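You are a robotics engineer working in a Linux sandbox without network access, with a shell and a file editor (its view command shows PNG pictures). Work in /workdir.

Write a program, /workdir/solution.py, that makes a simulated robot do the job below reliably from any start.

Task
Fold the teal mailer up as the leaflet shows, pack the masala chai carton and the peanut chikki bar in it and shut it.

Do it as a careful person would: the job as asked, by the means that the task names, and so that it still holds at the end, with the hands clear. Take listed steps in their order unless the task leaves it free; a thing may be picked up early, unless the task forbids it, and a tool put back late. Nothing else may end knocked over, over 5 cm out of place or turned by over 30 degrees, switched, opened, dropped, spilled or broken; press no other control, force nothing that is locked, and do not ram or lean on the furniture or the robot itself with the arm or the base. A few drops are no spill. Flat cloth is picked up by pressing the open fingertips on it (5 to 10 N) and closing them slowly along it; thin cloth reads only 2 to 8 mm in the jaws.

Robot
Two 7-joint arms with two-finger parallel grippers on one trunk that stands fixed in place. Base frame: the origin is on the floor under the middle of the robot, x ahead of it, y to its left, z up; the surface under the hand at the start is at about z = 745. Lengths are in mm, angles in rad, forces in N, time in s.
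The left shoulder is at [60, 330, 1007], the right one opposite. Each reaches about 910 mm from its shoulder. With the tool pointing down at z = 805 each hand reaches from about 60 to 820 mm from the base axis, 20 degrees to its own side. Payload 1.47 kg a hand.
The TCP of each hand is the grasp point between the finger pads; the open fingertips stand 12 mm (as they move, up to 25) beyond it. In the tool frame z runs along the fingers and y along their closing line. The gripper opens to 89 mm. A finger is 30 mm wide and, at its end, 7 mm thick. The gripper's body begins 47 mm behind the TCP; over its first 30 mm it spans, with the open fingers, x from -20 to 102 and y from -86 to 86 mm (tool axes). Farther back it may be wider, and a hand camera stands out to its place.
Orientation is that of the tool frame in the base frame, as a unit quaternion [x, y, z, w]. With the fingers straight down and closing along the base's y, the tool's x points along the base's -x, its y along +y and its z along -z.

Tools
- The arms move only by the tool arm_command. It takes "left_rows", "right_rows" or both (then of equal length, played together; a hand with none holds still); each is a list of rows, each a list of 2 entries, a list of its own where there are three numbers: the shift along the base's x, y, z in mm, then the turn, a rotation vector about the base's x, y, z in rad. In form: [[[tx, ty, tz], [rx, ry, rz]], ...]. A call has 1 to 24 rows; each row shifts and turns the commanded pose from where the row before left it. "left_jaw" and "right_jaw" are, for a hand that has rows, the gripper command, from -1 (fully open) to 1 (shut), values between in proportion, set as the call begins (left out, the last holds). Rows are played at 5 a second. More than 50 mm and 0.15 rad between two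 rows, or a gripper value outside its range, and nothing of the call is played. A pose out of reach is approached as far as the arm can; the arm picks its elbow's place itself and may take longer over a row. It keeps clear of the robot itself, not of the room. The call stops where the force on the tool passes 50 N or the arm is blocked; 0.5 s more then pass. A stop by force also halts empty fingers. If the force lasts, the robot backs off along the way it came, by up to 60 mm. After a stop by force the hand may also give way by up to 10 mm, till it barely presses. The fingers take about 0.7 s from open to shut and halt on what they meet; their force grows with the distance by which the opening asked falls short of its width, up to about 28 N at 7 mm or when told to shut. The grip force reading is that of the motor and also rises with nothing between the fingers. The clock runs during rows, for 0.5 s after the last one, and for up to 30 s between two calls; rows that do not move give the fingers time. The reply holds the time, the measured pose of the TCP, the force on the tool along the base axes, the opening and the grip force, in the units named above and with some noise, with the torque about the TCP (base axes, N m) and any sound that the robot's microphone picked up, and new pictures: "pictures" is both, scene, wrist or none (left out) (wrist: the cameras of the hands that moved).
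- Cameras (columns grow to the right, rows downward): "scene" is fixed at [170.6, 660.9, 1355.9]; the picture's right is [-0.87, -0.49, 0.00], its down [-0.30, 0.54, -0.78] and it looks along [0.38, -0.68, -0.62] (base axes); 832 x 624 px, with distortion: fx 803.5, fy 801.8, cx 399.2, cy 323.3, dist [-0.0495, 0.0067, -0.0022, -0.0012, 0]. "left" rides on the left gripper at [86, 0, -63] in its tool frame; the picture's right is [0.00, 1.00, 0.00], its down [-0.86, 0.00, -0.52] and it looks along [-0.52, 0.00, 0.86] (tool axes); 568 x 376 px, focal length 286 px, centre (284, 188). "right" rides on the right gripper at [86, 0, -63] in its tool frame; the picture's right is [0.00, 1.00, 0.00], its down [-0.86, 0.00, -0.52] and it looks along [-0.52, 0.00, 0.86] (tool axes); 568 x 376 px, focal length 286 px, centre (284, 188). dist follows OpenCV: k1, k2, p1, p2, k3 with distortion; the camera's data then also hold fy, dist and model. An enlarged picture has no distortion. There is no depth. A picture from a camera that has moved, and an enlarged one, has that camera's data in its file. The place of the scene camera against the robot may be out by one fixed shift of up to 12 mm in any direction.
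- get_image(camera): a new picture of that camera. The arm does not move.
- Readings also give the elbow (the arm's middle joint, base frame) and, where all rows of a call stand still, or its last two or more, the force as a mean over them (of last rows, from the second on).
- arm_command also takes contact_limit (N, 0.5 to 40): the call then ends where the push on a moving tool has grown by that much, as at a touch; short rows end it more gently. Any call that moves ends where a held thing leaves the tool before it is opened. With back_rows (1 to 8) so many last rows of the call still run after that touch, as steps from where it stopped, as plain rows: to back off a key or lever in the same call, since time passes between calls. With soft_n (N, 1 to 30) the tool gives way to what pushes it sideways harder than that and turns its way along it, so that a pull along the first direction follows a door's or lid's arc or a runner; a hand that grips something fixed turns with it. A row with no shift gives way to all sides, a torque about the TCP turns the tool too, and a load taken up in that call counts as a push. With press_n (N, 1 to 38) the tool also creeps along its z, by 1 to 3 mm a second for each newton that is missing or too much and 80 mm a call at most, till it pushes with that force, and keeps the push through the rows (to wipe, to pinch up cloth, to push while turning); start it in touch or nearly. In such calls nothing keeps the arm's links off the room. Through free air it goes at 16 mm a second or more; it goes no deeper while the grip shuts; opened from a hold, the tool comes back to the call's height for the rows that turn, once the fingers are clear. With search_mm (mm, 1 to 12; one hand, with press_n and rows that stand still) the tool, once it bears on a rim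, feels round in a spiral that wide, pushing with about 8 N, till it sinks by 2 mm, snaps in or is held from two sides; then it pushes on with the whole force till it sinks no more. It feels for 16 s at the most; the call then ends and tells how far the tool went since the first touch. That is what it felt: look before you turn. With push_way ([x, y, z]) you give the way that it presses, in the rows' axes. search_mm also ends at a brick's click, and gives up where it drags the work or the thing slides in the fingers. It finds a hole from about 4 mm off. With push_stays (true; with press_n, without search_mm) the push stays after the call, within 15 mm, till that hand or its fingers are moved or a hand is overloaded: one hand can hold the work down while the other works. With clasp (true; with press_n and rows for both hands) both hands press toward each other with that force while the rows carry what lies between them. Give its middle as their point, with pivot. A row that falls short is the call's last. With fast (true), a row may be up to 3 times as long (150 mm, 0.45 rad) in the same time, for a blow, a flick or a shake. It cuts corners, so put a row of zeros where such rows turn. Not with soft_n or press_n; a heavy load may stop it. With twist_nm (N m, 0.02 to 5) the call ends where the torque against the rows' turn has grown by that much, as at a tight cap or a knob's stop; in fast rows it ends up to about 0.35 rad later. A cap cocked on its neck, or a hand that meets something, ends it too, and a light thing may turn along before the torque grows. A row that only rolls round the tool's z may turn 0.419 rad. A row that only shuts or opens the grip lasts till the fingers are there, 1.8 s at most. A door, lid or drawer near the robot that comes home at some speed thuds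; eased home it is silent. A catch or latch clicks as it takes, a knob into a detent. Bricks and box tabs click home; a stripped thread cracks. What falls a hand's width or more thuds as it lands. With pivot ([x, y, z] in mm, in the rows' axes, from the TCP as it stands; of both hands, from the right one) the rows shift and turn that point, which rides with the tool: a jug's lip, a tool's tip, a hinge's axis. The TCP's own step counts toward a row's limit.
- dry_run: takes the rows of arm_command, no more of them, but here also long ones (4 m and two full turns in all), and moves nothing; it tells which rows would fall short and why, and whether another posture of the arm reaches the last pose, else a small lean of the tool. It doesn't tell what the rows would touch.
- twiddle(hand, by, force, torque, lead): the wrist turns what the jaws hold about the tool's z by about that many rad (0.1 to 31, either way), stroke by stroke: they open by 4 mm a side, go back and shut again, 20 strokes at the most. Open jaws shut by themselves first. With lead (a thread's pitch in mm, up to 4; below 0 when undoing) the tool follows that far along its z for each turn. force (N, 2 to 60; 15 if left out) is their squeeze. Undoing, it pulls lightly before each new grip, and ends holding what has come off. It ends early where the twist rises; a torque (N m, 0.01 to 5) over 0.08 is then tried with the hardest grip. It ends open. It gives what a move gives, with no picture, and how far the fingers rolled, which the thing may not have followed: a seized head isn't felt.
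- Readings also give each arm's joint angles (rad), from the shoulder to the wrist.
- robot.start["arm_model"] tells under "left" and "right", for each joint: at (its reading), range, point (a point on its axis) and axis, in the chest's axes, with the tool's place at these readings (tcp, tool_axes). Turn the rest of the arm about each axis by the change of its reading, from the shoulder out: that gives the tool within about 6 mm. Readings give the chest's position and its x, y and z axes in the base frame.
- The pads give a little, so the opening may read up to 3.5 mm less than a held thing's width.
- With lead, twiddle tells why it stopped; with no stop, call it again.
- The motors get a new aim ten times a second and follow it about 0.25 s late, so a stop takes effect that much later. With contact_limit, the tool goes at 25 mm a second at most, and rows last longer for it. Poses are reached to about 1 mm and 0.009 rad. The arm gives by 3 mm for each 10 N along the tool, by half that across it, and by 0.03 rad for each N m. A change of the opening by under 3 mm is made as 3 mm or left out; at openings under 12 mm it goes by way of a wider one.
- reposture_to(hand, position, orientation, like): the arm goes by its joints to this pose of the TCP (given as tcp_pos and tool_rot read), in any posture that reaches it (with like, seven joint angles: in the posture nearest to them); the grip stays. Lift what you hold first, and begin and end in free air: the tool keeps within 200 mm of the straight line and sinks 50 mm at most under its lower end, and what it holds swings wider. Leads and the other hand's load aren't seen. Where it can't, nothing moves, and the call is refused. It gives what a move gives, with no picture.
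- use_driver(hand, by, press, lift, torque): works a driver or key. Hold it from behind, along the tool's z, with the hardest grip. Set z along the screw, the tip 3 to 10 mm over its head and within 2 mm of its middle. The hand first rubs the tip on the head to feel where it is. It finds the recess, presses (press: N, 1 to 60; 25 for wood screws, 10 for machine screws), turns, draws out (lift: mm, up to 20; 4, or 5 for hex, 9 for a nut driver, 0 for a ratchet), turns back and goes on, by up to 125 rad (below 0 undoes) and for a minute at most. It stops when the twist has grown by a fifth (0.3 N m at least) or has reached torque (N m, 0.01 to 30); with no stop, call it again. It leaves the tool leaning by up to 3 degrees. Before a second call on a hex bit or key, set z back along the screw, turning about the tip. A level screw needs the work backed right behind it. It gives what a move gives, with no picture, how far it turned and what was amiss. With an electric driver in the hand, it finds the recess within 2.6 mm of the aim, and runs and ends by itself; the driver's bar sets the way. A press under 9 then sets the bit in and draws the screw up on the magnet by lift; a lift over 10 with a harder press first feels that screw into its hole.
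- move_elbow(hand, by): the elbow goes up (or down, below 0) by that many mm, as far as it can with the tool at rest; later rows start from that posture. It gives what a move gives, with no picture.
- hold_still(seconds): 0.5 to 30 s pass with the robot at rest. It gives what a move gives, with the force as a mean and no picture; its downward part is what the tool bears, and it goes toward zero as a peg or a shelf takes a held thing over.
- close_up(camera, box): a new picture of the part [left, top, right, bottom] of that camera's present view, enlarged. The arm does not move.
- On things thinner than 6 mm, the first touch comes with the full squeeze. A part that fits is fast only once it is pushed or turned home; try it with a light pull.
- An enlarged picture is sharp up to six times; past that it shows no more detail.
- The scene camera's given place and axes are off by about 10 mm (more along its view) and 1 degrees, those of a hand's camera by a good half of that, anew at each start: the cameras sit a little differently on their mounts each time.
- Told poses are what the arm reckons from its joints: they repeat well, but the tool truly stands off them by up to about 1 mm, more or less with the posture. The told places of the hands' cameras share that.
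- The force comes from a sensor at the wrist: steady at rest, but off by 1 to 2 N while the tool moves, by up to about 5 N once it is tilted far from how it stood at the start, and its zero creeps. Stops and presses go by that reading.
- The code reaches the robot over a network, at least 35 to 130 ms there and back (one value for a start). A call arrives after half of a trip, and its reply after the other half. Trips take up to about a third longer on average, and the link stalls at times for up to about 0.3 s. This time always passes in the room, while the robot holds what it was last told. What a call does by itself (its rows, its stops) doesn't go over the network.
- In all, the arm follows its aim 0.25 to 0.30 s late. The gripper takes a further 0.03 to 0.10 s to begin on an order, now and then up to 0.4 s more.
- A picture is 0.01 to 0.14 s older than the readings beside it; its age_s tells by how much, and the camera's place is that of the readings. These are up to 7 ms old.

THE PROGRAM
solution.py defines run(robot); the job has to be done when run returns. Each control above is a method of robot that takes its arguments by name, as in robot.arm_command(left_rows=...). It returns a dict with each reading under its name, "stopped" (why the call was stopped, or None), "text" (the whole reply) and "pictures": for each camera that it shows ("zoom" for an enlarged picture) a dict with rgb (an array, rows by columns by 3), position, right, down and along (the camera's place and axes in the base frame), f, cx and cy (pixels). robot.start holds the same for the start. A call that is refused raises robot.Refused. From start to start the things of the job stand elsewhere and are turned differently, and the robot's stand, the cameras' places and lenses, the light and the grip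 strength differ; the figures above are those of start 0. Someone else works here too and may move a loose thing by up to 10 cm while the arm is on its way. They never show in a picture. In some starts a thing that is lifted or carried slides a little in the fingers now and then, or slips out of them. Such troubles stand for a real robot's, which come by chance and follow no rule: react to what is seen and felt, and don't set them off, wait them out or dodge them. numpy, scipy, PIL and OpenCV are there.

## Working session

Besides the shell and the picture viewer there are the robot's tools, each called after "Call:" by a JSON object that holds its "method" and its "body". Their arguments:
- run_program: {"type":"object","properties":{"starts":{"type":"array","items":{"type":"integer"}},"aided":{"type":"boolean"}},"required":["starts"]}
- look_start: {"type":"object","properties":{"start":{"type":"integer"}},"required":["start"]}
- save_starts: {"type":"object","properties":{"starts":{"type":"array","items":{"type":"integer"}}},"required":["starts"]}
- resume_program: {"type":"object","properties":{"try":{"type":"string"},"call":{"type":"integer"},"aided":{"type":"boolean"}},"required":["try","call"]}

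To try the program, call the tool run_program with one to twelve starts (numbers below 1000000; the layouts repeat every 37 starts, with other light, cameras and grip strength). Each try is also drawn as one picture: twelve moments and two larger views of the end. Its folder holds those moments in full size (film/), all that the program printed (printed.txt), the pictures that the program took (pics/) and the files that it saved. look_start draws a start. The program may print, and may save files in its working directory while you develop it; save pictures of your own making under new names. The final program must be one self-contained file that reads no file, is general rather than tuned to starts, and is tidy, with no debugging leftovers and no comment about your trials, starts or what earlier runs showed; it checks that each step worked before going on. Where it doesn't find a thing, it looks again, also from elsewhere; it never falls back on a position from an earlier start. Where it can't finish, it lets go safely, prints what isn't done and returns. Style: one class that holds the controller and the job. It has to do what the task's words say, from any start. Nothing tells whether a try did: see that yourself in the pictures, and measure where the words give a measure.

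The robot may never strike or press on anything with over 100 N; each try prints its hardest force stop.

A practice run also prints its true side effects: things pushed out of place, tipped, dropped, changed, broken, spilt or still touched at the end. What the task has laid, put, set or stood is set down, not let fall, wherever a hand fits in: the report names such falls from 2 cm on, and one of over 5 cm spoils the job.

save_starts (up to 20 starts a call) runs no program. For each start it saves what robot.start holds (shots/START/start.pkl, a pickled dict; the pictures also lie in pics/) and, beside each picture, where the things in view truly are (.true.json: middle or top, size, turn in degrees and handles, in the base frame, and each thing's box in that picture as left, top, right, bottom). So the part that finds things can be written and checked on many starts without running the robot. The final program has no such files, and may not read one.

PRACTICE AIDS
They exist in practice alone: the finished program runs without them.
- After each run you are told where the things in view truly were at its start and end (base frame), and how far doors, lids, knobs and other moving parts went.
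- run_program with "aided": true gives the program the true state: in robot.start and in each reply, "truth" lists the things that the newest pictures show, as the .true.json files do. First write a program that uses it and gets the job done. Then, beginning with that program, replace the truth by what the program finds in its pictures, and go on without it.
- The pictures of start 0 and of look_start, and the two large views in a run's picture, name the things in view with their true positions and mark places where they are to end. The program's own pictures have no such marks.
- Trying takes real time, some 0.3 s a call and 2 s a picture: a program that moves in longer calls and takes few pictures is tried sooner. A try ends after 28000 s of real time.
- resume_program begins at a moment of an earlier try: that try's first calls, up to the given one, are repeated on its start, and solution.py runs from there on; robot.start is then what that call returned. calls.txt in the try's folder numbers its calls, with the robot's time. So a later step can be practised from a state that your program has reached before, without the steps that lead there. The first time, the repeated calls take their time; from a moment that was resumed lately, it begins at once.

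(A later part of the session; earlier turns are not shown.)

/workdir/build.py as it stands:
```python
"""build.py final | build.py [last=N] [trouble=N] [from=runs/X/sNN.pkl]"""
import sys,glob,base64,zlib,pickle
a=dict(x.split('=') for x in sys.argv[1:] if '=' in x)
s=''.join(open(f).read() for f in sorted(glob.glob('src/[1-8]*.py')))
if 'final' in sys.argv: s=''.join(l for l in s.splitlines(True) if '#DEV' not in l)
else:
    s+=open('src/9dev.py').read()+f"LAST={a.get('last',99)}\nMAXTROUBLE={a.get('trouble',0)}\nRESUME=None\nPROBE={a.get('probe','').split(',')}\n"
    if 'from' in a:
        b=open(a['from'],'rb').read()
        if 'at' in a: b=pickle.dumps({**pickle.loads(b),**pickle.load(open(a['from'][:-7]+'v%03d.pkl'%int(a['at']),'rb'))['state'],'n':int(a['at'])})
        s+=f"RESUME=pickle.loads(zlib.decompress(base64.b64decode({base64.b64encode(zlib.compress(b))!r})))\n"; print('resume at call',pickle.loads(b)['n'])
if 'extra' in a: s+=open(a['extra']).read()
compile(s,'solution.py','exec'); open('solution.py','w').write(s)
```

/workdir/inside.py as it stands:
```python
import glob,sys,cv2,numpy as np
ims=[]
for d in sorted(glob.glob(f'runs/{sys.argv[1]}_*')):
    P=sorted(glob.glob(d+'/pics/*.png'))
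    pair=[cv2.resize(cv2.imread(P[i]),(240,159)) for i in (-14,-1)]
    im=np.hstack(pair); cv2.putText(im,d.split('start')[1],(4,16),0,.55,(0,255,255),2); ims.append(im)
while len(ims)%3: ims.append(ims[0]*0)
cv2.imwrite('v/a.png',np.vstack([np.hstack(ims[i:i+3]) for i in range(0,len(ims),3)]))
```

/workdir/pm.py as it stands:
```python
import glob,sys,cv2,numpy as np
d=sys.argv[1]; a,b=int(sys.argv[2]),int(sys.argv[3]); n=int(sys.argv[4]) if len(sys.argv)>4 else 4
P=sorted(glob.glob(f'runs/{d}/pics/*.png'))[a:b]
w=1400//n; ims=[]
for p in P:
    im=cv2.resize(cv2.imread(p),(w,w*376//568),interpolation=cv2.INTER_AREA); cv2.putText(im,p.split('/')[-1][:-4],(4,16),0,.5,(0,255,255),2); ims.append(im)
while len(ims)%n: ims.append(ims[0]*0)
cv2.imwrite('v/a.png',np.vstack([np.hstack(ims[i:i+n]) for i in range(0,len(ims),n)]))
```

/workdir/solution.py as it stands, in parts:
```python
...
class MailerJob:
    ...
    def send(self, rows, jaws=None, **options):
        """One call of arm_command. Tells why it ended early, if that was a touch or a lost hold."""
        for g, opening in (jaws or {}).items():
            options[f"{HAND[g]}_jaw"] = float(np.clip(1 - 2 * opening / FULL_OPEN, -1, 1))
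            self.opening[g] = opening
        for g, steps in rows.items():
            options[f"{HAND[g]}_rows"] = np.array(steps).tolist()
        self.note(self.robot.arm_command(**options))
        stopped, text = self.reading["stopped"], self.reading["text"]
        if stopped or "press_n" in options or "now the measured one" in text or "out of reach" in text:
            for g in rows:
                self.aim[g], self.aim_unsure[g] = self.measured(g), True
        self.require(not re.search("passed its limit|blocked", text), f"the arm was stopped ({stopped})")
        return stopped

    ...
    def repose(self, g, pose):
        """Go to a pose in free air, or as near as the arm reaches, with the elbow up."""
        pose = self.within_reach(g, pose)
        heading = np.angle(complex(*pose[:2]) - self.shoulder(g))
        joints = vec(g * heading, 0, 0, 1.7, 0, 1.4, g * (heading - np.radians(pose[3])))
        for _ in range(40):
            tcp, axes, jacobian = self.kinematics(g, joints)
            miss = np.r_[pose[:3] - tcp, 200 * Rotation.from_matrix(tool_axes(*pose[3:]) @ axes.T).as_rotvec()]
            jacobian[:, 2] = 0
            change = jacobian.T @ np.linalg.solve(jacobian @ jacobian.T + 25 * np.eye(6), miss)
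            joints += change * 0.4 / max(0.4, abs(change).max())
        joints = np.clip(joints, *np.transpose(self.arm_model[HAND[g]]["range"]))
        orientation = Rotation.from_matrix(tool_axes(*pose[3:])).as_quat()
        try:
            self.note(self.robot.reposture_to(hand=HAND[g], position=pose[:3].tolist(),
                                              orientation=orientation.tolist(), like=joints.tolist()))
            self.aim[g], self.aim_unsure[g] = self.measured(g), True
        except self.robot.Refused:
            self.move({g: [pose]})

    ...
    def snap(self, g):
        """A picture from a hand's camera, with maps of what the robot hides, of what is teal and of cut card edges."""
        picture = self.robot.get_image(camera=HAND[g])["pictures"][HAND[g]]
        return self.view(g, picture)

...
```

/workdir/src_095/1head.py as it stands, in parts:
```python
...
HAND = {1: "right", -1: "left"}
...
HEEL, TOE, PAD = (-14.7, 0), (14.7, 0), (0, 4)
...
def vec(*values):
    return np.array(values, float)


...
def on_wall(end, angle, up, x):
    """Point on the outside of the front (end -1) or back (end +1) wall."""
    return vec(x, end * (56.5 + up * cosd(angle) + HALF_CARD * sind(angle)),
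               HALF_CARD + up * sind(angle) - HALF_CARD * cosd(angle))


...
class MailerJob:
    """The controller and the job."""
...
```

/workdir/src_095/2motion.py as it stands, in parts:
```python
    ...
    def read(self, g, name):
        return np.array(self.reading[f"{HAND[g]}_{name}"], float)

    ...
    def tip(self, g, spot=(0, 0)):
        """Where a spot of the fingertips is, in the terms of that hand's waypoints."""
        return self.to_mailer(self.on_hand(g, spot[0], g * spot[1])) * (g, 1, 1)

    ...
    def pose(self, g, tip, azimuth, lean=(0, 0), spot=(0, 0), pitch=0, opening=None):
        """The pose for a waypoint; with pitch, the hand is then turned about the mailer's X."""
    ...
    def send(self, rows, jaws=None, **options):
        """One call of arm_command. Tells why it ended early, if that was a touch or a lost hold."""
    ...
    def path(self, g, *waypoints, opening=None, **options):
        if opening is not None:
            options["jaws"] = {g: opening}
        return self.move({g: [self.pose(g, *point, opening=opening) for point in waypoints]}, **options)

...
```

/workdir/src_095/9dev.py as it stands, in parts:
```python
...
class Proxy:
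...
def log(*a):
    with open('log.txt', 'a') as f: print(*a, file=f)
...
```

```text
truly, at the start (base frame, mm): teal mailer middle [573.0, 71.0, 746.0], turned -86.0 degrees; masala chai carton middle [653.0, 342.0, 755.0], turned 38.0 degrees; teal mailer inside top [577.0, 72.0, 748.0], turned -86.0 degrees; peanut chikki bar middle [643.0, -303.0, 753.0], turned 165.0 degrees; teal mailer left front ear middle [479.0, 180.0, 746.0], turned to -0.0 degrees (shut 90.0, open 0.0); teal mailer left inner wall middle [560.0, 265.0, 746.0], turned to 0.0 degrees (shut 90.0, open 0.0); teal mailer left wall top middle [562.0, 231.0, 746.0], turned to 0.0 degrees (shut 90.0, open 0.0); teal mailer left outer wall middle [565.0, 196.0, 746.0], turned to -0.0 degrees (shut 90.0, open 0.0); teal mailer front wall middle [485.0, 66.0, 746.0], turned to 0.0 degrees (shut 90.0, open 0.0); teal mailer left back ear middle [652.0, 192.0, 746.0], turned to 0.0 degrees (shut 90.0, open 0.0); teal mailer right front ear middle [494.0, -49.0, 746.0], turned to -0.0 degrees (shut 90.0, open 0.0); teal mailer back wall middle [661.0, 77.0, 746.0], turned to -0.0 degrees (shut 90.0, open 0.0); teal mailer right inner wall middle [585.0, -122.0, 746.0], turned to 0.0 degrees (shut 90.0, open 0.0); teal mailer left lid wing middle [740.0, 188.0, 746.0], turned to 0.0 degrees (shut 90.0, open 0.0); teal mailer right wall top middle [583.0, -88.0, 746.0], turned to 0.0 degrees (shut 90.0, open 0.0); teal mailer right outer wall middle [581.0, -53.0, 746.0], turned to -0.0 degrees (shut 90.0, open 0.0)
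truly, at the end (base frame, mm): teal mailer middle [524.0, -3.0, 746.0], turned -85.0 degrees; teal mailer right wall top middle [533.0, -92.0, 810.0], turned to 84.6 degrees (shut 90.0, open 0.0); teal mailer left wall top middle [516.0, 87.0, 810.0], turned to 85.7 degrees (shut 90.0, open 0.0); teal mailer right lid wing middle [533.0, -83.0, 784.0], turned to 92.3 degrees (shut 90.0, open 0.0); teal mailer right outer wall middle [533.0, -96.0, 778.0], turned to 89.6 degrees (shut 90.0, open 0.0); teal mailer left outer wall middle [515.0, 90.0, 778.0], turned to 89.6 degrees (shut 90.0, open 0.0); teal mailer left lid wing middle [518.0, 78.0, 784.0], turned to 93.5 degrees (shut 90.0, open 0.0); teal mailer right inner wall middle [532.0, -89.0, 779.0], turned to 94.8 degrees (shut 90.0, open 0.0); teal mailer left inner wall middle [516.0, 83.0, 779.0], turned to 93.6 degrees (shut 90.0, open 0.0); teal mailer lid middle [525.0, -3.0, 807.0], turned to 91.4 degrees (shut 90.0, open 0.0); teal mailer back wall middle [580.0, 3.0, 778.0], turned to 90.9 degrees (shut 90.0, open 0.0); teal mailer tuck flap middle [471.0, -8.0, 777.0], turned to 88.1 degrees (shut 90.0, open 0.0); teal mailer front wall middle [468.0, -8.0, 778.0], turned to 89.4 degrees (shut 90.0, open 0.0); steel gathiya die middle [636.0, -444.0, 767.0], turned 6.0 degrees; die rest middle [682.0, -438.0, 755.0], turned -84.0 degrees; brass sev die middle [727.0, -433.0, 767.0], turned 6.0 degrees
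truly, parts that move: teal mailer left front ear turns from 90 (shut) to 0 (open) degrees: -0 at the start, -23.4 to 160.5 on the way, 89.5 at the end; teal mailer left inner wall turns from 90 (shut) to 0 (open) degrees: 0 at the start, 0 to 106.5 on the way, 93.6 at the end; teal mailer left wall top turns from 90 (shut) to 0 (open) degrees: 0 at the start, 0 to 99 on the way, 85.7 at the end; teal mailer left outer wall turns from 90 (shut) to 0 (open) degrees: -0 at the start, -0 to 90.4 on the way, 89.6 at the end; teal mailer front wall turns from 90 (shut) to 0 (open) degrees: 0 at the start, 0 to 144.9 on the way, 89.4 at the end; teal mailer left back ear turns from 90 (shut) to 0 (open) degrees: 0 at the start, -37 to 166.6 on the way, 89.7 at the end; teal mailer right front ear turns from 90 (shut) to 0 (open) degrees: -0 at the start, -23.4 to 162.3 on the way, 89.5 at the end; teal mailer back wall turns from 90 (shut) to 0 (open) degrees: -0 at the start, -0 to 150.5 on the way, 90.9 at the end
The mailer is folded, packed and shut.

start 1044: the program ran to its end; ended at 607 s after 313 calls; force stops 0; side effects: none; picture: runs/095_start1044/film.png
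truly, at the start (base frame, mm): teal mailer middle [525.0, -143.0, 746.0], turned -81.0 degrees; masala chai carton middle [672.0, 97.0, 755.0], turned 68.0 degrees; teal mailer inside top [529.0, -143.0, 748.0], turned -81.0 degrees; peanut chikki bar middle [392.0, -536.0, 753.0], turned 92.0 degrees; teal mailer left inner wall middle [495.0, 49.0, 746.0], turned to 0.0 degrees (shut 90.0, open 0.0); teal mailer left wall top middle [500.0, 15.0, 746.0], turned to 0.0 degrees (shut 90.0, open 0.0); teal mailer left outer wall middle [506.0, -20.0, 746.0], turned to -0.0 degrees (shut 90.0, open 0.0); teal mailer left front ear middle [422.0, -43.0, 746.0], turned to -0.0 degrees (shut 90.0, open 0.0); teal mailer left back ear middle [593.0, -16.0, 746.0], turned to 0.0 degrees (shut 90.0, open 0.0); teal mailer front wall middle [439.0, -157.0, 746.0], turned to 0.0 degrees (shut 90.0, open 0.0); teal mailer right inner wall middle [556.0, -335.0, 746.0], turned to 0.0 degrees (shut 90.0, open 0.0); teal mailer left lid wing middle [682.0, -12.0, 746.0], turned to 0.0 degrees (shut 90.0, open 0.0); steel gathiya die middle [445.0, -632.0, 767.0], turned -11.0 degrees; teal mailer right front ear middle [458.0, -270.0, 746.0], turned to -0.0 degrees (shut 90.0, open 0.0); teal mailer right wall top middle [550.0, -301.0, 746.0], turned to 0.0 degrees (shut 90.0, open 0.0); teal mailer back wall middle [613.0, -129.0, 746.0], turned to -0.0 degrees (shut 90.0, open 0.0)
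truly, at the end (base frame, mm): teal mailer right wall top middle [495.0, -228.0, 810.0], turned to 84.8 degrees (shut 90.0, open 0.0); teal mailer left wall top middle [498.0, -48.0, 810.0], turned to 85.3 degrees (shut 90.0, open 0.0); teal mailer right outer wall middle [495.0, -232.0, 778.0], turned to 89.6 degrees (shut 90.0, open 0.0); teal mailer right lid wing middle [496.0, -217.0, 784.0], turned to 97.8 degrees (shut 90.0, open 0.0); teal mailer right inner wall middle [495.0, -225.0, 779.0], turned to 94.5 degrees (shut 90.0, open 0.0); teal mailer left outer wall middle [498.0, -45.0, 778.0], turned to 89.6 degrees (shut 90.0, open 0.0); teal mailer left lid wing middle [499.0, -59.0, 784.0], turned to 96.3 degrees (shut 90.0, open 0.0); teal mailer left inner wall middle [498.0, -52.0, 779.0], turned to 94.1 degrees (shut 90.0, open 0.0); teal mailer lid middle [497.0, -138.0, 807.0], turned to 91.5 degrees (shut 90.0, open 0.0); teal mailer back wall middle [552.0, -139.0, 778.0], turned to 90.9 degrees (shut 90.0, open 0.0); teal mailer front wall middle [440.0, -137.0, 778.0], turned to 89.4 degrees (shut 90.0, open 0.0); steel gathiya die middle [445.0, -632.0, 767.0], turned -11.0 degrees; brass sev die middle [536.0, -650.0, 767.0], turned -11.0 degrees; die rest middle [491.0, -641.0, 755.0], turned -101.0 degrees
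truly, parts that move: teal mailer left inner wall turns from 90 (shut) to 0 (open) degrees: 0 at the start, 0 to 109 on the way, 94.1 at the end; teal mailer left wall top turns from 90 (shut) to 0 (open) degrees: 0 at the start, -0.1 to 98.7 on the way, 85.3 at the end; teal mailer left outer wall turns from 90 (shut) to 0 (open) degrees: -0 at the start, -0.5 to 90.4 on the way, 89.6 at the end; teal mailer left front ear turns from 90 (shut) to 0 (open) degrees: -0 at the start, -24.9 to 161.9 on the way, 89.5 at the end; teal mailer left back ear turns from 90 (shut) to 0 (open) degrees: 0 at the start, -37.9 to 159 on the way, 89.5 at the end; teal mailer front wall turns from 90 (shut) to 0 (open) degrees: 0 at the start, 0 to 145.5 on the way, 89.4 at the end; teal mailer right inner wall turns from 90 (shut) to 0 (open) degrees: 0 at the start, 0 to 106.9 on the way, 94.5 at the end; teal mailer left lid wing turns from 90 (shut) to 0 (open) degrees: 0 at the start, 0 to 168.1 on the way, 96.3 at the end
The mailer is folded, packed and shut.

start 1045: the program ran to its end; ended at 668 s after 345 calls; force stops 0; side effects: none; picture: runs/095_start1045/film.png
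truly, at the start (base frame, mm): teal mailer middle [630.0, 253.0, 746.0], turned 129.0 degrees; masala chai carton middle [363.0, 408.0, 755.0], turned -151.0 degrees; teal mailer inside top [627.0, 251.0, 748.0], turned 129.0 degrees; peanut chikki bar middle [594.0, -69.0, 753.0], turned -72.0 degrees; press cap middle [563.0, -439.0, 793.0], turned 14.0 degrees; teal mailer right inner wall middle [509.0, 404.0, 746.0], turned to 0.0 degrees (shut 90.0, open 0.0); teal mailer right wall top middle [530.0, 378.0, 746.0], turned to 0.0 degrees (shut 90.0, open 0.0); teal mailer right outer wall middle [552.0, 351.0, 746.0], turned to -0.0 degrees (shut 90.0, open 0.0); teal mailer right back ear middle [491.0, 289.0, 746.0], turned to 0.0 degrees (shut 90.0, open 0.0); press piston middle [610.0, -525.0, 760.0], turned 14.0 degrees; teal mailer right front ear middle [626.0, 397.0, 746.0], turned to -0.0 degrees (shut 90.0, open 0.0); steel gathiya die middle [610.0, -340.0, 767.0], turned 14.0 degrees; teal mailer right lid wing middle [428.0, 226.0, 746.0], turned to 0.0 degrees (shut 90.0, open 0.0); gram flour dough middle [656.0, -627.0, 781.0], turned 14.0 degrees; die rest middle [655.0, -329.0, 755.0], turned -76.0 degrees; dough saucer middle [656.0, -627.0, 749.0], turned 14.0 degrees
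truly, at the end (base frame, mm): teal mailer middle [447.0, 79.0, 746.0], turned -76.0 degrees; teal mailer right wall top middle [469.0, -8.0, 810.0], turned to 85.9 degrees (shut 90.0, open 0.0); teal mailer left wall top middle [425.0, 166.0, 810.0], turned to 85.7 degrees (shut 90.0, open 0.0); teal mailer right outer wall middle [470.0, -12.0, 778.0], turned to 89.6 degrees (shut 90.0, open 0.0); teal mailer left outer wall middle [424.0, 170.0, 778.0], turned to 89.6 degrees (shut 90.0, open 0.0); teal mailer left lid wing middle [428.0, 158.0, 784.0], turned to 92.7 degrees (shut 90.0, open 0.0); teal mailer right lid wing middle [467.0, 3.0, 784.0], turned to 97.5 degrees (shut 90.0, open 0.0); teal mailer right inner wall middle [468.0, -5.0, 779.0], turned to 93.4 degrees (shut 90.0, open 0.0); teal mailer left inner wall middle [425.0, 163.0, 779.0], turned to 93.6 degrees (shut 90.0, open 0.0); teal mailer lid middle [447.0, 79.0, 807.0], turned to 91.4 degrees (shut 90.0, open 0.0); teal mailer back wall middle [501.0, 93.0, 778.0], turned to 90.9 degrees (shut 90.0, open 0.0); teal mailer tuck flap middle [395.0, 66.0, 777.0], turned to 88.1 degrees (shut 90.0, open 0.0); teal mailer front wall middle [392.0, 65.0, 778.0], turned to 89.4 degrees (shut 90.0, open 0.0); steel gathiya die middle [610.0, -340.0, 767.0], turned 14.0 degrees; die rest middle [655.0, -329.0, 755.0], turned -76.0 degrees; brass sev die middle [700.0, -318.0, 767.0], turned 14.0 degrees
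truly, parts that move: teal mailer right inner wall turns from 90 (shut) to 0 (open) degrees: 0 at the start, 0 to 109.1 on the way, 93.4 at the end; teal mailer right wall top turns from 90 (shut) to 0 (open) degrees: 0 at the start, 0 to 99.2 on the way, 85.9 at the end; teal mailer right outer wall turns from 90 (shut) to 0 (open) degrees: -0 at the start, -0.5 to 90.4 on the way, 89.6 at the end; teal mailer right back ear turns from 90 (shut) to 0 (open) degrees: 0 at the start, -58.3 to 159.7 on the way, 89.5 at the end; teal mailer right front ear turns from 90 (shut) to 0 (open) degrees: -0 at the start, -24.7 to 163.5 on the way, 89.5 at the end; teal mailer right lid wing turns from 90 (shut) to 0 (open) degrees: 0 at the start, -0.1 to 168 on the way, 97.5 at the end; teal mailer tuck flap turns from 90 (shut) to 0 (open) degrees: -0 at the start, -1.2 to 117.4 on the way, 88.1 at the end; teal mailer lid turns from 90 (shut) to 0 (open) degrees: -0 at the start, -6.4 to 91.5 on the way, 91.4 at the end
Trouble in packing the masala chai carton: the masala chai carton slipped out of the fingers.
The mailer is folded, packed and shut.

start 1046: the program ran to its end; ended at 771 s after 393 calls; force stops 2, the hardest at 63 N; side effects: none; picture: runs/095_start1046/film.png
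truly, at the start (base frame, mm): teal mailer middle [490.0, -145.0, 746.0], turned 23.0 degrees; masala chai carton middle [648.0, 185.0, 755.0], turned -177.0 degrees; teal mailer inside top [488.0, -141.0, 748.0], turned 23.0 degrees; peanut chikki bar middle [654.0, -408.0, 753.0], turned 127.0 degrees; teal mailer left front ear middle [417.0, -269.0, 746.0], turned to -0.0 degrees (shut 90.0, open 0.0); teal mailer left outer wall middle [375.0, -193.0, 746.0], turned to -0.0 degrees (shut 90.0, open 0.0); teal mailer left wall top middle [342.0, -206.0, 746.0], turned to -0.0 degrees (shut 90.0, open 0.0); teal mailer left inner wall middle [311.0, -219.0, 746.0], turned to -0.0 degrees (shut 90.0, open 0.0); teal mailer front wall middle [524.0, -226.0, 746.0], turned to 0.0 degrees (shut 90.0, open 0.0); teal mailer left back ear middle [351.0, -109.0, 746.0], turned to 0.0 degrees (shut 90.0, open 0.0); teal mailer right front ear middle [629.0, -180.0, 746.0], turned to -0.0 degrees (shut 90.0, open 0.0); teal mailer back wall middle [456.0, -63.0, 746.0], turned to -0.0 degrees (shut 90.0, open 0.0); steel gathiya die middle [433.0, -598.0, 767.0], turned -7.0 degrees; die rest middle [479.0, -604.0, 755.0], turned -97.0 degrees; teal mailer right outer wall middle [605.0, -97.0, 746.0], turned to -0.0 degrees (shut 90.0, open 0.0); brass sev die middle [525.0, -610.0, 767.0], turned -7.0 degrees
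truly, at the end (base frame, mm): teal mailer right wall top middle [481.0, -92.0, 810.0], turned to 84.7 degrees (shut 90.0, open 0.0); teal mailer left wall top middle [499.0, 88.0, 810.0], turned to 85.1 degrees (shut 90.0, open 0.0); teal mailer right outer wall middle [480.0, -95.0, 778.0], turned to 89.6 degrees (shut 90.0, open 0.0); teal mailer right lid wing middle [483.0, -82.0, 784.0], turned to 94.2 degrees (shut 90.0, open 0.0); teal mailer left outer wall middle [500.0, 91.0, 778.0], turned to 89.6 degrees (shut 90.0, open 0.0); teal mailer left lid wing middle [499.0, 76.0, 784.0], turned to 97.5 degrees (shut 90.0, open 0.0); teal mailer right inner wall middle [481.0, -88.0, 779.0], turned to 94.6 degrees (shut 90.0, open 0.0); teal mailer left inner wall middle [499.0, 84.0, 779.0], turned to 94.3 degrees (shut 90.0, open 0.0); teal mailer lid middle [490.0, -2.0, 807.0], turned to 91.4 degrees (shut 90.0, open 0.0); teal mailer back wall middle [546.0, -8.0, 778.0], turned to 90.9 degrees (shut 90.0, open 0.0); teal mailer front wall middle [433.0, 4.0, 778.0], turned to 89.4 degrees (shut 90.0, open 0.0)
truly, parts that move: teal mailer left front ear turns from 90 (shut) to 0 (open) degrees: -0 at the start, -27.9 to 161.8 on the way, 89.7 at the end; teal mailer left outer wall turns from 90 (shut) to 0 (open) degrees: -0 at the start, -0.4 to 90.5 on the way, 89.6 at the end; teal mailer left wall top turns from 90 (shut) to 0 (open) degrees: -0 at the start, -0.3 to 98.9 on the way, 85.1 at the end; teal mailer left inner wall turns from 90 (shut) to 0 (open) degrees: -0 at the start, -0 to 109.2 on the way, 94.3 at the end; teal mailer front wall turns from 90 (shut) to 0 (open) degrees: 0 at the start, 0 to 147.1 on the way, 89.4 at the end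; teal mailer left back ear turns from 90 (shut) to 0 (open) degrees: 0 at the start, -37.5 to 160.4 on the way, 89.5 at the end; teal mailer right front ear turns from 90 (shut) to 0 (open) degrees: -0 at the start, -27.9 to 163.3 on the way, 89.6 at the end; teal mailer back wall turns from 90 (shut) to 0 (open) degrees: -0 at the start, -0 to 150.7 on the way, 90.9 at the end
Trouble in folding up the front wall: the arm was stopped (stopped in row 15 (left hand): the force on the tool passed its limit at 50 N (the readings are from after the stop); the commanded pose is now the measured one).
Trouble in folding in the right front ear: the way is out of the arm's reach.
Trouble in packing the masala chai carton: the masala chai carton is not in the fingers.
The mailer is folded, packed and shut.
```

```bash
cd /workdir && cmp solution.py runs/095_start1046/solution.py && cp solution.py good_095.py && python3 inside.py 095; awk '$1>=18 && $1<=70' runs/095_start1046/calls.txt | sed 's/arm_command/a/;s/get_image/IMG/;s/reposture_to/R/;s/ s / /' | tr '\n' ';'; echo; grep -vE "^[0-9]+ [0-9.]+ s (arm_command|get_image|reposture_to)$" runs/095_start1046/calls.txt | head; ls runs/095_start1046/pics | grep png | head -60 | tr '\n' ' '; ls runs/095_start1046/film
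```

```text
18 25.8 IMG;19 29.5 a;20 31.4 a;21 34.9 a;22 36.2 a;23 38.2 a;24 38.4 IMG;25 38.5 IMG;26 40.9 a;27 42.8 a;28 46.8 a;29 48.1 a;30 50.0 a;31 50.1 IMG;32 50.2 IMG;33 52.5 a;34 54.4 a;35 58.7 a;36 60.1 a;37 61.6 a;38 61.8 IMG;39 61.9 IMG;40 63.2 a;41 64.9 R;42 66.2 a;43 66.3 IMG;44 69.2 a;45 71.5 a;46 71.6 IMG;47 74.7 a;48 77.3 a;49 79.0 a;50 82.6 a;51 84.1 a;52 86.2 a;53 88.1 a;54 89.9 R;55 90.1 IMG;56 92.1 a;57 94.2 R;58 96.1 a;59 96.2 IMG;60 99.8 a;61 102.1 a;62 102.3 IMG;63 105.1 a;64 106.6 a;65 108.1 a;66 113.6 a;67 116.3 a;68 118.0 a;69 120.0 a;70 122.8 R;
000_left.png 000_right.png 000_scene.png 006_right.png 007_left.png 009_right.png 010_left.png 013_right.png 014_left.png 016_right.png 017_left.png 020_right.png 021_left.png 029_right.png 030_left.png 037_right.png 038_left.png 046_right.png 047_left.png 052_left.png 056_right.png 068_right.png 073_left.png 077_right.png 089_right.png 092_right.png 116_right.png 117_right.png 129_right.png 134_left.png 137_right.png 146_right.png 147_right.png 155_right.png 157_right.png 177_right.png 181_left.png 185_right.png 193_right.png 196_right.png 203_left.png 211_left.png 212_left.png 220_left.png 224_right.png 228_left.png 234_left.png 258_left.png 263_left.png 267_right.png 290_right.png 295_left.png 300_left.png 310_left.png 314_left.png 319_left.png 324_right.png 326_right.png 328_right.png 331_right.png 00_0s.png
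01_31s.png
02_71s.png
03_94s.png
04_139s.png
05_173s.png
06_248s.png
07_311s.png
08_439s.png
09_551s.png
10_721s.png
11_771s.png
```

View /workdir/v/a.png

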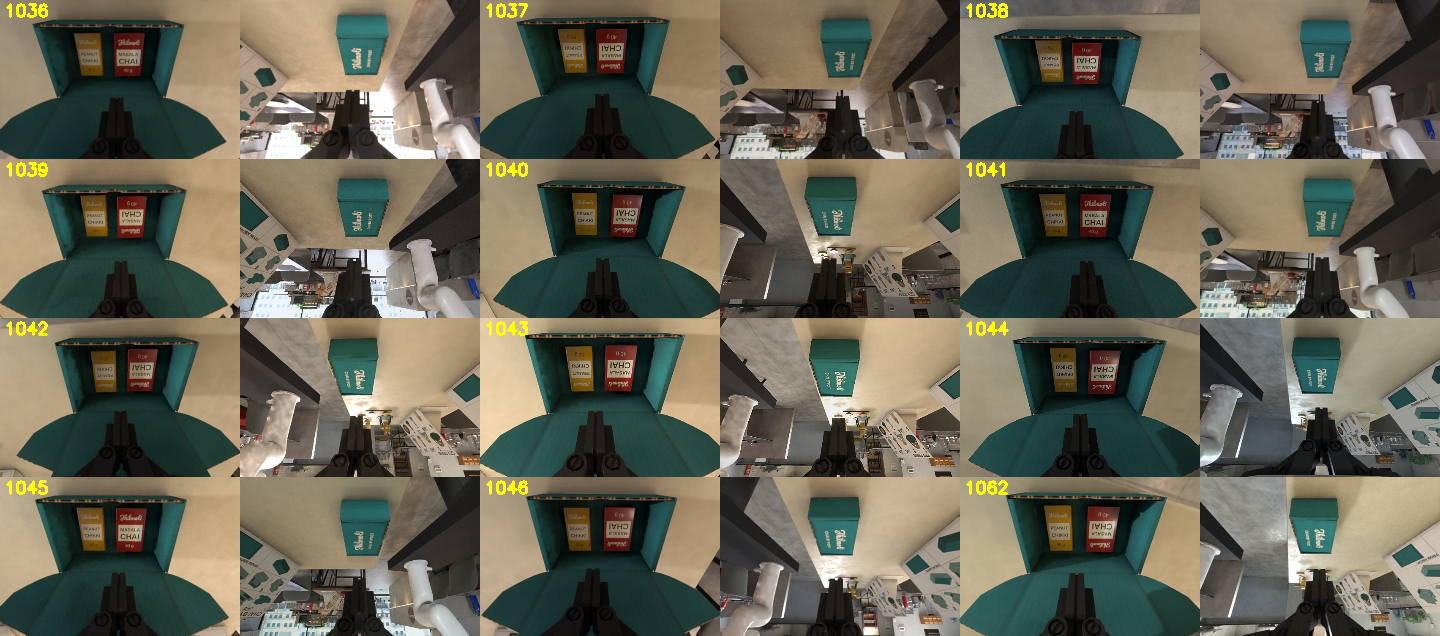

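```bash
cd /workdir && cat > x_hold.py <<'E'
def run(robot):
    j = MailerJob(Proxy(robot, 49)) if 'arm_model' in robot.start else None
    r = robot.get_image(camera='scene'); T = {t['name']: t for t in r['truth']}
    for c in ('left', 'right'): T.update({t['name']: t for t in robot.get_image(camera=c)['truth']})
    m = T.get('teal mailer'); log(m and (m['centre'], m['yaw']), [k for k in T][:6])
    if j is None:
        import types; p = types.SimpleNamespace(start=dict(robot.start, arm_model=None), arm_command=robot.arm_command); j = MailerJob(p)
    j.place = vec(*m['centre'][:2], m['yaw']); j.opening = {1: 0, -1: 0}
    def show(tag): log(tag, j.reading['clock'], *[f"{HAND[g][0]} {j.tip(g)} F{j.read(g, 'wrist_force')} el{j.read(g, 'elbow').round()} q{j.read(g, 'joint angles').round(2).tolist()}" for g in HAND])
    ag = lambda a, lean: (on_wall(-1, a, 53, 40), 90, (0, -lean), TOE)
    show('start'); j.aim[1] = j.pose(1, *ag(122, 15))
    try:
        for a, l in [(129, 13.5), (136, 12), (141, 11), (146, 10.5), (150, 10), (150, 10), (150, 10), (150, 10)]:
            j.path(1, ag(a, l), step=2); show(a)
    except RuntimeError as e: log(e); show('stop')
    robot.get_image(camera='scene')
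E
python3 build.py extra=x_hold.py
```

```text
(no output)
```

Call:
{"method": "resume_program", "body": {"try": "095_start1046", "call": 49, "aided": true}}

```text
start 1046: the program ran to its end; ended at 89 s after 12 calls; force stops 0; side effects: gift box is still touched; gift box front is still touched; picture: runs/096_start1046/film.png
truly, at the start (base frame, mm): teal mailer middle [490.0, -145.0, 746.0], turned 23.0 degrees; masala chai carton middle [648.0, 185.0, 755.0], turned -177.0 degrees; teal mailer inside top [488.0, -141.0, 748.0], turned 23.0 degrees; peanut chikki bar middle [654.0, -408.0, 753.0], turned 127.0 degrees; teal mailer left front ear middle [417.0, -269.0, 746.0], turned to -0.0 degrees (shut 90.0, open 0.0); teal mailer left outer wall middle [375.0, -193.0, 746.0], turned to -0.0 degrees (shut 90.0, open 0.0); teal mailer left wall top middle [342.0, -206.0, 746.0], turned to -0.0 degrees (shut 90.0, open 0.0); teal mailer left inner wall middle [311.0, -219.0, 746.0], turned to -0.0 degrees (shut 90.0, open 0.0); teal mailer front wall middle [524.0, -226.0, 746.0], turned to 0.0 degrees (shut 90.0, open 0.0); teal mailer left back ear middle [351.0, -109.0, 746.0], turned to 0.0 degrees (shut 90.0, open 0.0); teal mailer right front ear middle [629.0, -180.0, 746.0], turned to -0.0 degrees (shut 90.0, open 0.0); teal mailer back wall middle [456.0, -63.0, 746.0], turned to -0.0 degrees (shut 90.0, open 0.0); steel gathiya die middle [433.0, -598.0, 767.0], turned -7.0 degrees; die rest middle [479.0, -604.0, 755.0], turned -97.0 degrees; teal mailer right outer wall middle [605.0, -97.0, 746.0], turned to -0.0 degrees (shut 90.0, open 0.0); brass sev die middle [525.0, -610.0, 767.0], turned -7.0 degrees
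truly, at the end (base frame, mm): teal mailer middle [433.0, -15.0, 746.0], turned -96.0 degrees; masala chai carton middle [648.0, 185.0, 755.0], turned -177.0 degrees; teal mailer inside top [437.0, -15.0, 748.0], turned -96.0 degrees; peanut chikki bar middle [654.0, -408.0, 753.0], turned 127.0 degrees; teal mailer front wall middle [403.0, -12.0, 764.0], turned to 146.8 degrees (shut 90.0, open 0.0); teal mailer back wall middle [521.0, -24.0, 747.0], turned to 0.0 degrees (shut 90.0, open 0.0); teal mailer right front ear middle [384.0, -122.0, 773.0], turned to -27.9 degrees (shut 90.0, open 0.0); teal mailer left outer wall middle [446.0, 109.0, 746.0], turned to 0.0 degrees (shut 90.0, open 0.0); teal mailer left back ear middle [532.0, 90.0, 747.0], turned to 0.1 degrees (shut 90.0, open 0.0); teal mailer left front ear middle [408.0, 100.0, 773.0], turned to -27.9 degrees (shut 90.0, open 0.0); teal mailer right outer wall middle [420.0, -139.0, 746.0], turned to -0.0 degrees (shut 90.0, open 0.0); teal mailer left wall top middle [450.0, 144.0, 747.0], turned to 0.1 degrees (shut 90.0, open 0.0); teal mailer right wall top middle [416.0, -174.0, 747.0], turned to 0.1 degrees (shut 90.0, open 0.0); teal mailer right back ear middle [507.0, -138.0, 747.0], turned to 0.0 degrees (shut 90.0, open 0.0); teal mailer lid middle [607.0, -33.0, 747.0], turned to -0.0 degrees (shut 90.0, open 0.0); teal mailer left inner wall middle [454.0, 178.0, 747.0], turned to 0.0 degrees (shut 90.0, open 0.0)
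truly, parts that move: teal mailer left front ear turns from 90 (shut) to 0 (open) degrees: -0 at the start, -27.9 to -0 on the way, -27.9 at the end; teal mailer left outer wall turns from 90 (shut) to 0 (open) degrees: -0 at the start, -0 to -0 on the way, 0 at the end; teal mailer left wall top turns from 90 (shut) to 0 (open) degrees: -0 at the start, -0 to 0.1 on the way, 0.1 at the end; teal mailer left inner wall turns from 90 (shut) to 0 (open) degrees: -0 at the start, -0 to -0 on the way, 0 at the end; teal mailer front wall turns from 90 (shut) to 0 (open) degrees: 0 at the start, 0 to 146.8 on the way, 146.8 at the end; teal mailer left back ear turns from 90 (shut) to 0 (open) degrees: 0 at the start, 0 to 0.1 on the way, 0.1 at the end; teal mailer right front ear turns from 90 (shut) to 0 (open) degrees: -0 at the start, -27.9 to -0 on the way, -27.9 at the end; teal mailer back wall turns from 90 (shut) to 0 (open) degrees: -0 at the start, -0 to -0 on the way, 0 at the end
```

```bash
cd /workdir && cp good_095.py solution.py; cat runs/096*/log.txt | sed -E 's/ +/ /g'; ls runs/096*/pics | grep png
```

```text
([433.0, -15.0, 746.0], -96.0) ['teal mailer', 'masala chai carton', 'teal mailer inside', 'peanut chikki bar', 'teal mailer front wall', 'teal mailer back wall']
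start 79.0 r [ 39.3 -45. 42.9] F[-3.2 0.7 0.4] el[ 110. -281. 1296.] q[0.79, 0.06, -0.03, 2.53, -0.48, 0.43, 1.3] l [28.3 30.1 3.9] F[-0.1 -0.1 20.9] el[ 225. 288. 1251.] q[0.13, 0.44, 0.41, 2.22, 0.96, 0.45, -0.49]
129 81.0 r [ 39.3 -38.8 40.2] F[-3. 0.5 1.1] el[ 116. -277. 1295.] q[0.78, 0.08, -0.03, 2.51, -0.43, 0.43, 1.23] l [28.3 30.2 3.9] F[ 0. -0.2 20.8] el[ 225. 288. 1251.] q[0.13, 0.44, 0.41, 2.22, 0.96, 0.45, -0.49]
136 82.5 r [ 39.5 -34.6 36.9] F[-3. 0. 2.8] el[ 121. -274. 1293.] q[0.76, 0.1, -0.03, 2.49, -0.38, 0.43, 1.17] l [28.3 30.2 3.9] F[-0.1 0. 21.1] el[ 225. 288. 1251.] q[0.13, 0.44, 0.41, 2.22, 0.96, 0.45, -0.49]
141 83.8 r [ 39.5 -31.6 34.6] F[-5.5 0.2 4.5] el[ 125. -271. 1292.] q[0.75, 0.12, -0.02, 2.47, -0.34, 0.45, 1.13] l [28.3 30.2 3.9] F[ 0.1 -0.1 20.6] el[ 225. 288. 1251.] q[0.13, 0.44, 0.41, 2.22, 0.96, 0.45, -0.49]
146 85.0 r [ 39.6 -29.1 31.9] F[-7.1 -0.9 7.4] el[ 128. -270. 1291.] q[0.74, 0.13, -0.02, 2.47, -0.33, 0.44, 1.12] l [28.3 30.2 3.9] F[ 0.2 0. 20.6] el[ 225. 288. 1251.] q[0.13, 0.44, 0.41, 2.22, 0.96, 0.45, -0.49]
150 86.1 r [ 39.5 -27.6 29.7] F[-7.7 -1.6 8.6] el[ 130. -268. 1289.] q[0.73, 0.14, -0.02, 2.46, -0.3, 0.44, 1.09] l [28.3 30.2 3.9] F[ 0.5 -0.2 20.4] el[ 225. 288. 1251.] q[0.13, 0.44, 0.41, 2.22, 0.96, 0.45, -0.49]
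150 87.0 r [ 39.4 -27.3 29.2] F[-6.8 -1.5 7.5] el[ 131. -267. 1289.] q[0.73, 0.15, -0.02, 2.46, -0.3, 0.44, 1.09] l [28.3 30.2 3.9] F[ 0.3 -0.2 20.5] el[ 225. 288. 1251.] q[0.13, 0.44, 0.41, 2.22, 0.96, 0.45, -0.49]
150 87.9 r [ 39.4 -27.1 29. ] F[-6.5 -1.2 7.1] el[ 131. -267. 1289.] q[0.73, 0.15, -0.02, 2.46, -0.3, 0.44, 1.09] l [28.3 30.2 3.9] F[ 0.4 -0.4 20.5] el[ 225. 288. 1251.] q[0.13, 0.44, 0.41, 2.22, 0.96, 0.45, -0.49]
150 88.8 r [ 39.4 -27. 29. ] F[-6.4 -1.3 7.2] el[ 131. -267. 1289.] q[0.73, 0.15, -0.02, 2.46, -0.3, 0.44, 1.09] l [28.3 30.2 3.9] F[ 0.4 -0.4 20.5] el[ 225. 288. 1251.] q[0.13, 0.44, 0.41, 2.22, 0.96, 0.45, -0.49]
062_scene.png
063_left.png
064_right.png
074_scene.png
```

```bash
cd /workdir && python3 - <<'E'
s=open('x_hold.py').read()
i=s.index("        for a, l in"); k=s.index("    except RuntimeError")
s=s[:i]+'''        send = j.send
        def s2(*a, **k):
            try: return send(*a, **k)
            finally: log('  ', j.reading['clock'], *[f"{HAND[g][0]} {j.tip(g)} F{j.read(g, 'wrist_force')}" for g in HAND])
        j.send = s2
        for _ in range(4):
            j.path(1, ag(136, 12), ag(150, 10), step=2, dwell=20); j.path(1, ag(122, 15))
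'''+s[k:]
open('x_hold.py','w').write(s)
E
python3 build.py extra=x_hold.py; grep -l "passed its limit" runs/0[5-9]*/printed.txt | while read f; do echo $f $(grep "passed its limit" $f | sed -E 's/: the force.*//; s/Trouble in //; s/the arm was stopped .stopped in//'); done | tail -20
```

```text
runs/058_start3/printed.txt creasing the back wall: row 3 (left hand)
runs/058_start9/printed.txt folding up the front wall: row 7 (right hand)
runs/059_start19/printed.txt folding up the front wall: row 7 (left hand)
runs/060_start11/printed.txt packing the peanut chikki bar: row 15 (right hand)
runs/060_start3/printed.txt rolling the left side wall: row 5 (left hand) rolling the left side wall: row 4 (left hand) rolling the left side wall: row 4 (left hand)
runs/064_start11/printed.txt folding in the right back ear: row 8 (left hand)
runs/065_start3/printed.txt rolling the left side wall: row 3 (left hand)
runs/070_start41/printed.txt folding up the front wall: row 12 (right hand)
runs/074_start60/printed.txt folding up the front wall: row 12 (left hand)
runs/077_start40/printed.txt folding in the left front ear: row 6 (left hand)
runs/078_start40/printed.txt creasing the back wall: row 3 (left hand)
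runs/082_start1018/printed.txt packing the peanut chikki bar: row 17 (right hand)
runs/083_start1015/printed.txt rolling the right side wall: row 2 (right hand) packing the peanut chikki bar: row 15 (right hand) Drawing back the right hand: row 1 (right hand)
runs/085_start1015/printed.txt [471.5, -38.7, 783.5] [370.5, 115.2, 1004.0] [0.312, 0.41, 0.307, 2.103, -0.188, 0.653, -2.573] [0.548, -0.443, 0.124, 2.4, -0.117, 1.051, -1.997] ['clock: 468.5', "right joints allow a turn about the tool's z of: [6.283, -1.047]", 'stops so far: 2, the hardest at 56 N', 'stopped in row 15 (right hand) still [471.2, -37.5, 784.1] [0.1, 1.1, -0.2] 42.0 17.2 [370.6, 115.4, 1003.9] [0.8, -0.2, 0.4] ["right joints allow a turn about the tool's z of: [6.283, -1.047]", 'stopped in row 1 (right hand)
runs/095_start1046/printed.txt folding up the front wall: row 15 (left hand)
```

Call:
{"method": "resume_program", "body": {"try": "095_start1046", "call": 49, "aided": true}}

```text
start 1046: the program ran to its end; ended at 83 s after 5 calls; force stops 1, the hardest at 50 N; side effects: gift box is still touched; gift box front is still touched; picture: runs/097_start1046/film.png
truly, at the start (base frame, mm): teal mailer middle [490.0, -145.0, 746.0], turned 23.0 degrees; masala chai carton middle [648.0, 185.0, 755.0], turned -177.0 degrees; teal mailer inside top [488.0, -141.0, 748.0], turned 23.0 degrees; peanut chikki bar middle [654.0, -408.0, 753.0], turned 127.0 degrees; teal mailer left front ear middle [417.0, -269.0, 746.0], turned to -0.0 degrees (shut 90.0, open 0.0); teal mailer left outer wall middle [375.0, -193.0, 746.0], turned to -0.0 degrees (shut 90.0, open 0.0); teal mailer left wall top middle [342.0, -206.0, 746.0], turned to -0.0 degrees (shut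 90.0, open 0.0); teal mailer left inner wall middle [311.0, -219.0, 746.0], turned to -0.0 degrees (shut 90.0, open 0.0); teal mailer front wall middle [524.0, -226.0, 746.0], turned to 0.0 degrees (shut 90.0, open 0.0); teal mailer left back ear middle [351.0, -109.0, 746.0], turned to 0.0 degrees (shut 90.0, open 0.0); teal mailer right front ear middle [629.0, -180.0, 746.0], turned to -0.0 degrees (shut 90.0, open 0.0); teal mailer back wall middle [456.0, -63.0, 746.0], turned to -0.0 degrees (shut 90.0, open 0.0); steel gathiya die middle [433.0, -598.0, 767.0], turned -7.0 degrees; die rest middle [479.0, -604.0, 755.0], turned -97.0 degrees; teal mailer right outer wall middle [605.0, -97.0, 746.0], turned to -0.0 degrees (shut 90.0, open 0.0); brass sev die middle [525.0, -610.0, 767.0], turned -7.0 degrees
truly, at the end (base frame, mm): teal mailer middle [435.0, -15.0, 746.0], turned -96.0 degrees; masala chai carton middle [648.0, 185.0, 755.0], turned -177.0 degrees; teal mailer inside top [439.0, -15.0, 748.0], turned -96.0 degrees; peanut chikki bar middle [654.0, -408.0, 753.0], turned 127.0 degrees; teal mailer front wall middle [403.0, -12.0, 766.0], turned to 140.8 degrees (shut 90.0, open 0.0); teal mailer back wall middle [523.0, -23.0, 747.0], turned to 0.0 degrees (shut 90.0, open 0.0); teal mailer right front ear middle [387.0, -125.0, 770.0], turned to -14.3 degrees (shut 90.0, open 0.0); teal mailer left outer wall middle [447.0, 110.0, 747.0], turned to 0.0 degrees (shut 90.0, open 0.0); teal mailer left back ear middle [532.0, 91.0, 747.0], turned to 0.1 degrees (shut 90.0, open 0.0); teal mailer left front ear middle [409.0, 102.0, 770.0], turned to -14.3 degrees (shut 90.0, open 0.0); teal mailer right outer wall middle [423.0, -139.0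, 747.0], turned to 0.2 degrees (shut 90.0, open 0.0); teal mailer left wall top middle [451.0, 144.0, 747.0], turned to 0.1 degrees (shut 90.0, open 0.0); teal mailer right wall top middle [420.0, -174.0, 747.0], turned to 0.1 degrees (shut 90.0, open 0.0); teal mailer lid middle [609.0, -32.0, 747.0], turned to -0.0 degrees (shut 90.0, open 0.0); teal mailer right back ear middle [510.0, -138.0, 747.0], turned to 0.0 degrees (shut 90.0, open 0.0); teal mailer left inner wall middle [454.0, 178.0, 747.0], turned to 0.0 degrees (shut 90.0, open 0.0)
truly, parts that move: teal mailer left front ear turns from 90 (shut) to 0 (open) degrees: -0 at the start, -14.6 to -0 on the way, -14.3 at the end; teal mailer left outer wall turns from 90 (shut) to 0 (open) degrees: -0 at the start, -0 to -0 on the way, 0 at the end; teal mailer left wall top turns from 90 (shut) to 0 (open) degrees: -0 at the start, -0 to 0.1 on the way, 0.1 at the end; teal mailer left inner wall turns from 90 (shut) to 0 (open) degrees: -0 at the start, -0 to -0 on the way, 0 at the end; teal mailer front wall turns from 90 (shut) to 0 (open) degrees: 0 at the start, 0 to 140.8 on the way, 140.8 at the end; teal mailer left back ear turns from 90 (shut) to 0 (open) degrees: 0 at the start, 0 to 0.1 on the way, 0.1 at the end; teal mailer right front ear turns from 90 (shut) to 0 (open) degrees: -0 at the start, -14.6 to -0 on the way, -14.3 at the end; teal mailer back wall turns from 90 (shut) to 0 (open) degrees: -0 at the start, -0 to -0 on the way, 0 at the end
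```

```bash
cd /workdir && cp good_095.py solution.py; cat runs/097*/log.txt | sed -E 's/ +/ /g' | tail -n +3
```

```text
 ! 50 ['stopped in row 16 (left hand): the force on the tool passed its limit at 50 N (the readings are from after the stop); the commanded pose is now the measured one']
 83.2 r [ 39.1 -28.7 33.3] F[-2.5 -0.4 4. ] l [28.6 30.8 5.3] F[0.4 1.6 3.6]
the arm was stopped (stopped in row 16 (left hand): the force on the tool passed its limit at 50 N (the readings are from after the stop); the commanded pose is now the measured one)
stop 83.2 r [ 39.1 -28.7 33.3] F[-2.5 -0.4 4. ] el[ 127. -270. 1291.] q[0.74, 0.13, -0.01, 2.46, -0.31, 0.45, 1.1] l [28.6 30.8 5.3] F[0.4 1.6 3.6] el[ 224. 288. 1252.] q[0.13, 0.44, 0.41, 2.22, 0.96, 0.45, -0.49]
```

```bash
cd /workdir && grep -h "passed its limit" runs/0[5-9]*/printed.txt | grep -E "^Trouble in (fold|creas)" | sed -E 's/.*in ((fold|creas)[^:]*):.*(row [0-9]+).*limit (at [0-9]+ N).*/\1 \3 \4/'; awk '$1>=140 && $1<=200' runs/095_start1046/calls.txt | sed 's/arm_command/a/;s/get_image/IMG/;s/reposture_to/R/;s/ s / /' | tr '\n' ';'; python3 pm.py 095_start1046 36 46 5; sed -n 215,290p src/6*.py
```

```text
creasing the back wall row 3 at 59 N
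folding up the front wall row 7 at 50 N
folding up the front wall row 7 at 50 N
folding in the right back ear row 8 at 50 N
folding up the front wall row 12 at 50 N
folding up the front wall row 12 at 50 N
folding in the left front ear row 6 at 56 N
creasing the back wall row 3 at 50 N
folding up the front wall row 15 at 50 N
140 258.0 a;141 259.3 a;142 260.6 a;143 262.3 a;144 266.3 R;145 266.4 IMG;146 268.5 a;147 273.6 R;148 275.3 a;149 275.4 IMG;150 278.1 a;151 280.4 a;152 280.5 IMG;153 283.6 a;154 289.9 a;155 292.2 a;156 294.4 a;157 296.3 a;158 300.4 R;159 300.5 IMG;160 302.6 a;161 307.8 R;162 307.9 IMG;163 310.6 a;164 312.9 a;165 315.0 a;166 316.9 a;167 322.1 R;168 322.2 IMG;169 325.9 a;170 331.3 a;171 335.0 a;172 337.1 a;173 338.7 a;174 341.0 R;175 341.1 IMG;176 341.5 IMG;177 344.0 a;178 349.5 a;179 351.8 a;180 353.9 a;181 355.4 a;182 357.4 R;183 357.5 IMG;184 359.1 a;185 361.0 a;186 366.2 R;187 366.3 IMG;188 370.9 a;189 372.4 a;190 372.6 IMG;191 376.8 a;192 379.2 a;193 381.8 a;194 383.3 a;195 386.1 R;196 386.2 IMG;197 388.7 a;198 390.5 a;199 393.6 a;200 396.5 a;                      (115, 14, 10), (140, 11, 10), (163, 10, 10)]]
        self.path(g, *[(tip, 270, lean) for tip, lean in approach])
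        self.folds[name] = 91
        self.path(g, *sweep, step=12, turn_step=4, dwell=15)
        self.path(g, against(140, 12, (10, -3)), against(115, 16, (12, -3)), against(90, 22, (15, -3)),
                  ((125, 0, 50), 270, (20, -3)), ((150, -5, 85), 270, (20, 0)), step=25)
        self.look(g)
        self.require(self.folds[name] > 78, "the ear still stands out")

    def fold_side(self, g):
        """Raise an outer side wall, roll its inner wall down over the ears and click the tabs in."""
        if self.clicks > 1 and self.folds["outer", g] > 80:
            return
        if self.holds.get(-g) != "pinch":
            self.park(g, 255)
            self.look(-g)
            self.pinch(-g)
        self.look(g)
        if self.folds["back"] < 87:
            self.straighten_back(g)
        self.raise_side(g)
        self.lock_side(g)

    def straighten_back(self, g):
        """Push the back wall upright, so that its ear sinks below the side wall's top."""
        def behind(a):
            return on_wall(1, a, 130, 88), 270, (38, 0), TOE

        self.path(g, *[(tip, 270, (38, 0)) for tip in [(200, 20, 140), (195, 135, 130), (100, 135, 130)]],
                  behind(65), behind(80), step=35)
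        self.path(g, behind(97), step=10, dwell=5)
        self.path(g, behind(72), ((200, 115, 130), 270, (38, 0)), ((200, 0, 140), 270, (20, 0)))
        self.folds.update(back=87, front=90)
        self.look(g)

    def raise_side(self, g):
        """Rock the box to lift the side off the table, get under it and push it up and over."""
        pivot, tilt = (95, 11) if self.folds["outer", -g] > 45 else (200, 9)

        def rocked(part):
            a, arm = part * tilt, pivot - 45
            tip = pivot - arm * cosd(a) + 24 * sind(a), -56.5, arm * sind(a) + 24 * cosd(a)
            return self.pose(-g, tip, 180, (30 + a, 0))

        def beside(x, z, lean, spot=(0, 0)):
            return (x, -3, z), 270, (lean, OFF_LID), spot

        def outside(a, up, lean, spot):
            return beside(93.4 + up * cosd(a) + HALF_CARD * sind(a), HALF_CARD + up * sind(a), lean, spot)

        def low(*places):
            return [self.pose(g, *beside(x, z, 45)) for x, z in places]

        finger = (0, 27)
        if self.folds["outer", g] > 35:
            self.path(g, beside(170, 140, 30), opening=46)
            self.path(g, *[beside(*place, (0, -23)) for place in
                           [(165, 85, 30), (150, 60, 30), (135, 45, 30), (115, 48, 28), (99, 52, 20)]], step=10)
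        else:
            self.path(g, beside(235, 140, 30))
            self.move({g: low((245, 80), (250, 65), (238, 28)), -g: [rocked(0), rocked(1)]}, dwell=1)
            self.move({g: low((212, 28), (210, 30), (206, 35), (199, 42)),
                       -g: [rocked(part) for part in (1, 0.67, 0.33, 0)]}, step=8)
            self.path(g, outside(32, 108, 45, PAD), outside(45, 108, 42, PAD), outside(60, 110, 35, PAD),
                      outside(75, 112, 28, PAD), step=20)
            self.path(g, outside(77, 112, 25, finger), opening=46, step=12)
            self.path(g, *[beside(*place, finger) for place in
                           [(95, 113, 20), (80, 112, 18), (62, 100, 15), (52, 84, 10), (48, 66, 6)]], step=10)
        self.path(g, beside(47, 52, 3, finger), beside(46, 38, 0, finger), step=7)

    def lock_side(self, g):
        """Squeeze the inner wall to the outer one, then press on their top with the palm."""
        self.clicks = 0
        for opening, z in [(38, 28), (32, 16), (32, 8), (20, 8), (0, 8)]:
            width = max(opening, 10)
            blocked = self.move({g: [self.pose(g, (95.3 - width / 2, -3, z), 270, (0, OFF_LID), opening=width)]},
```

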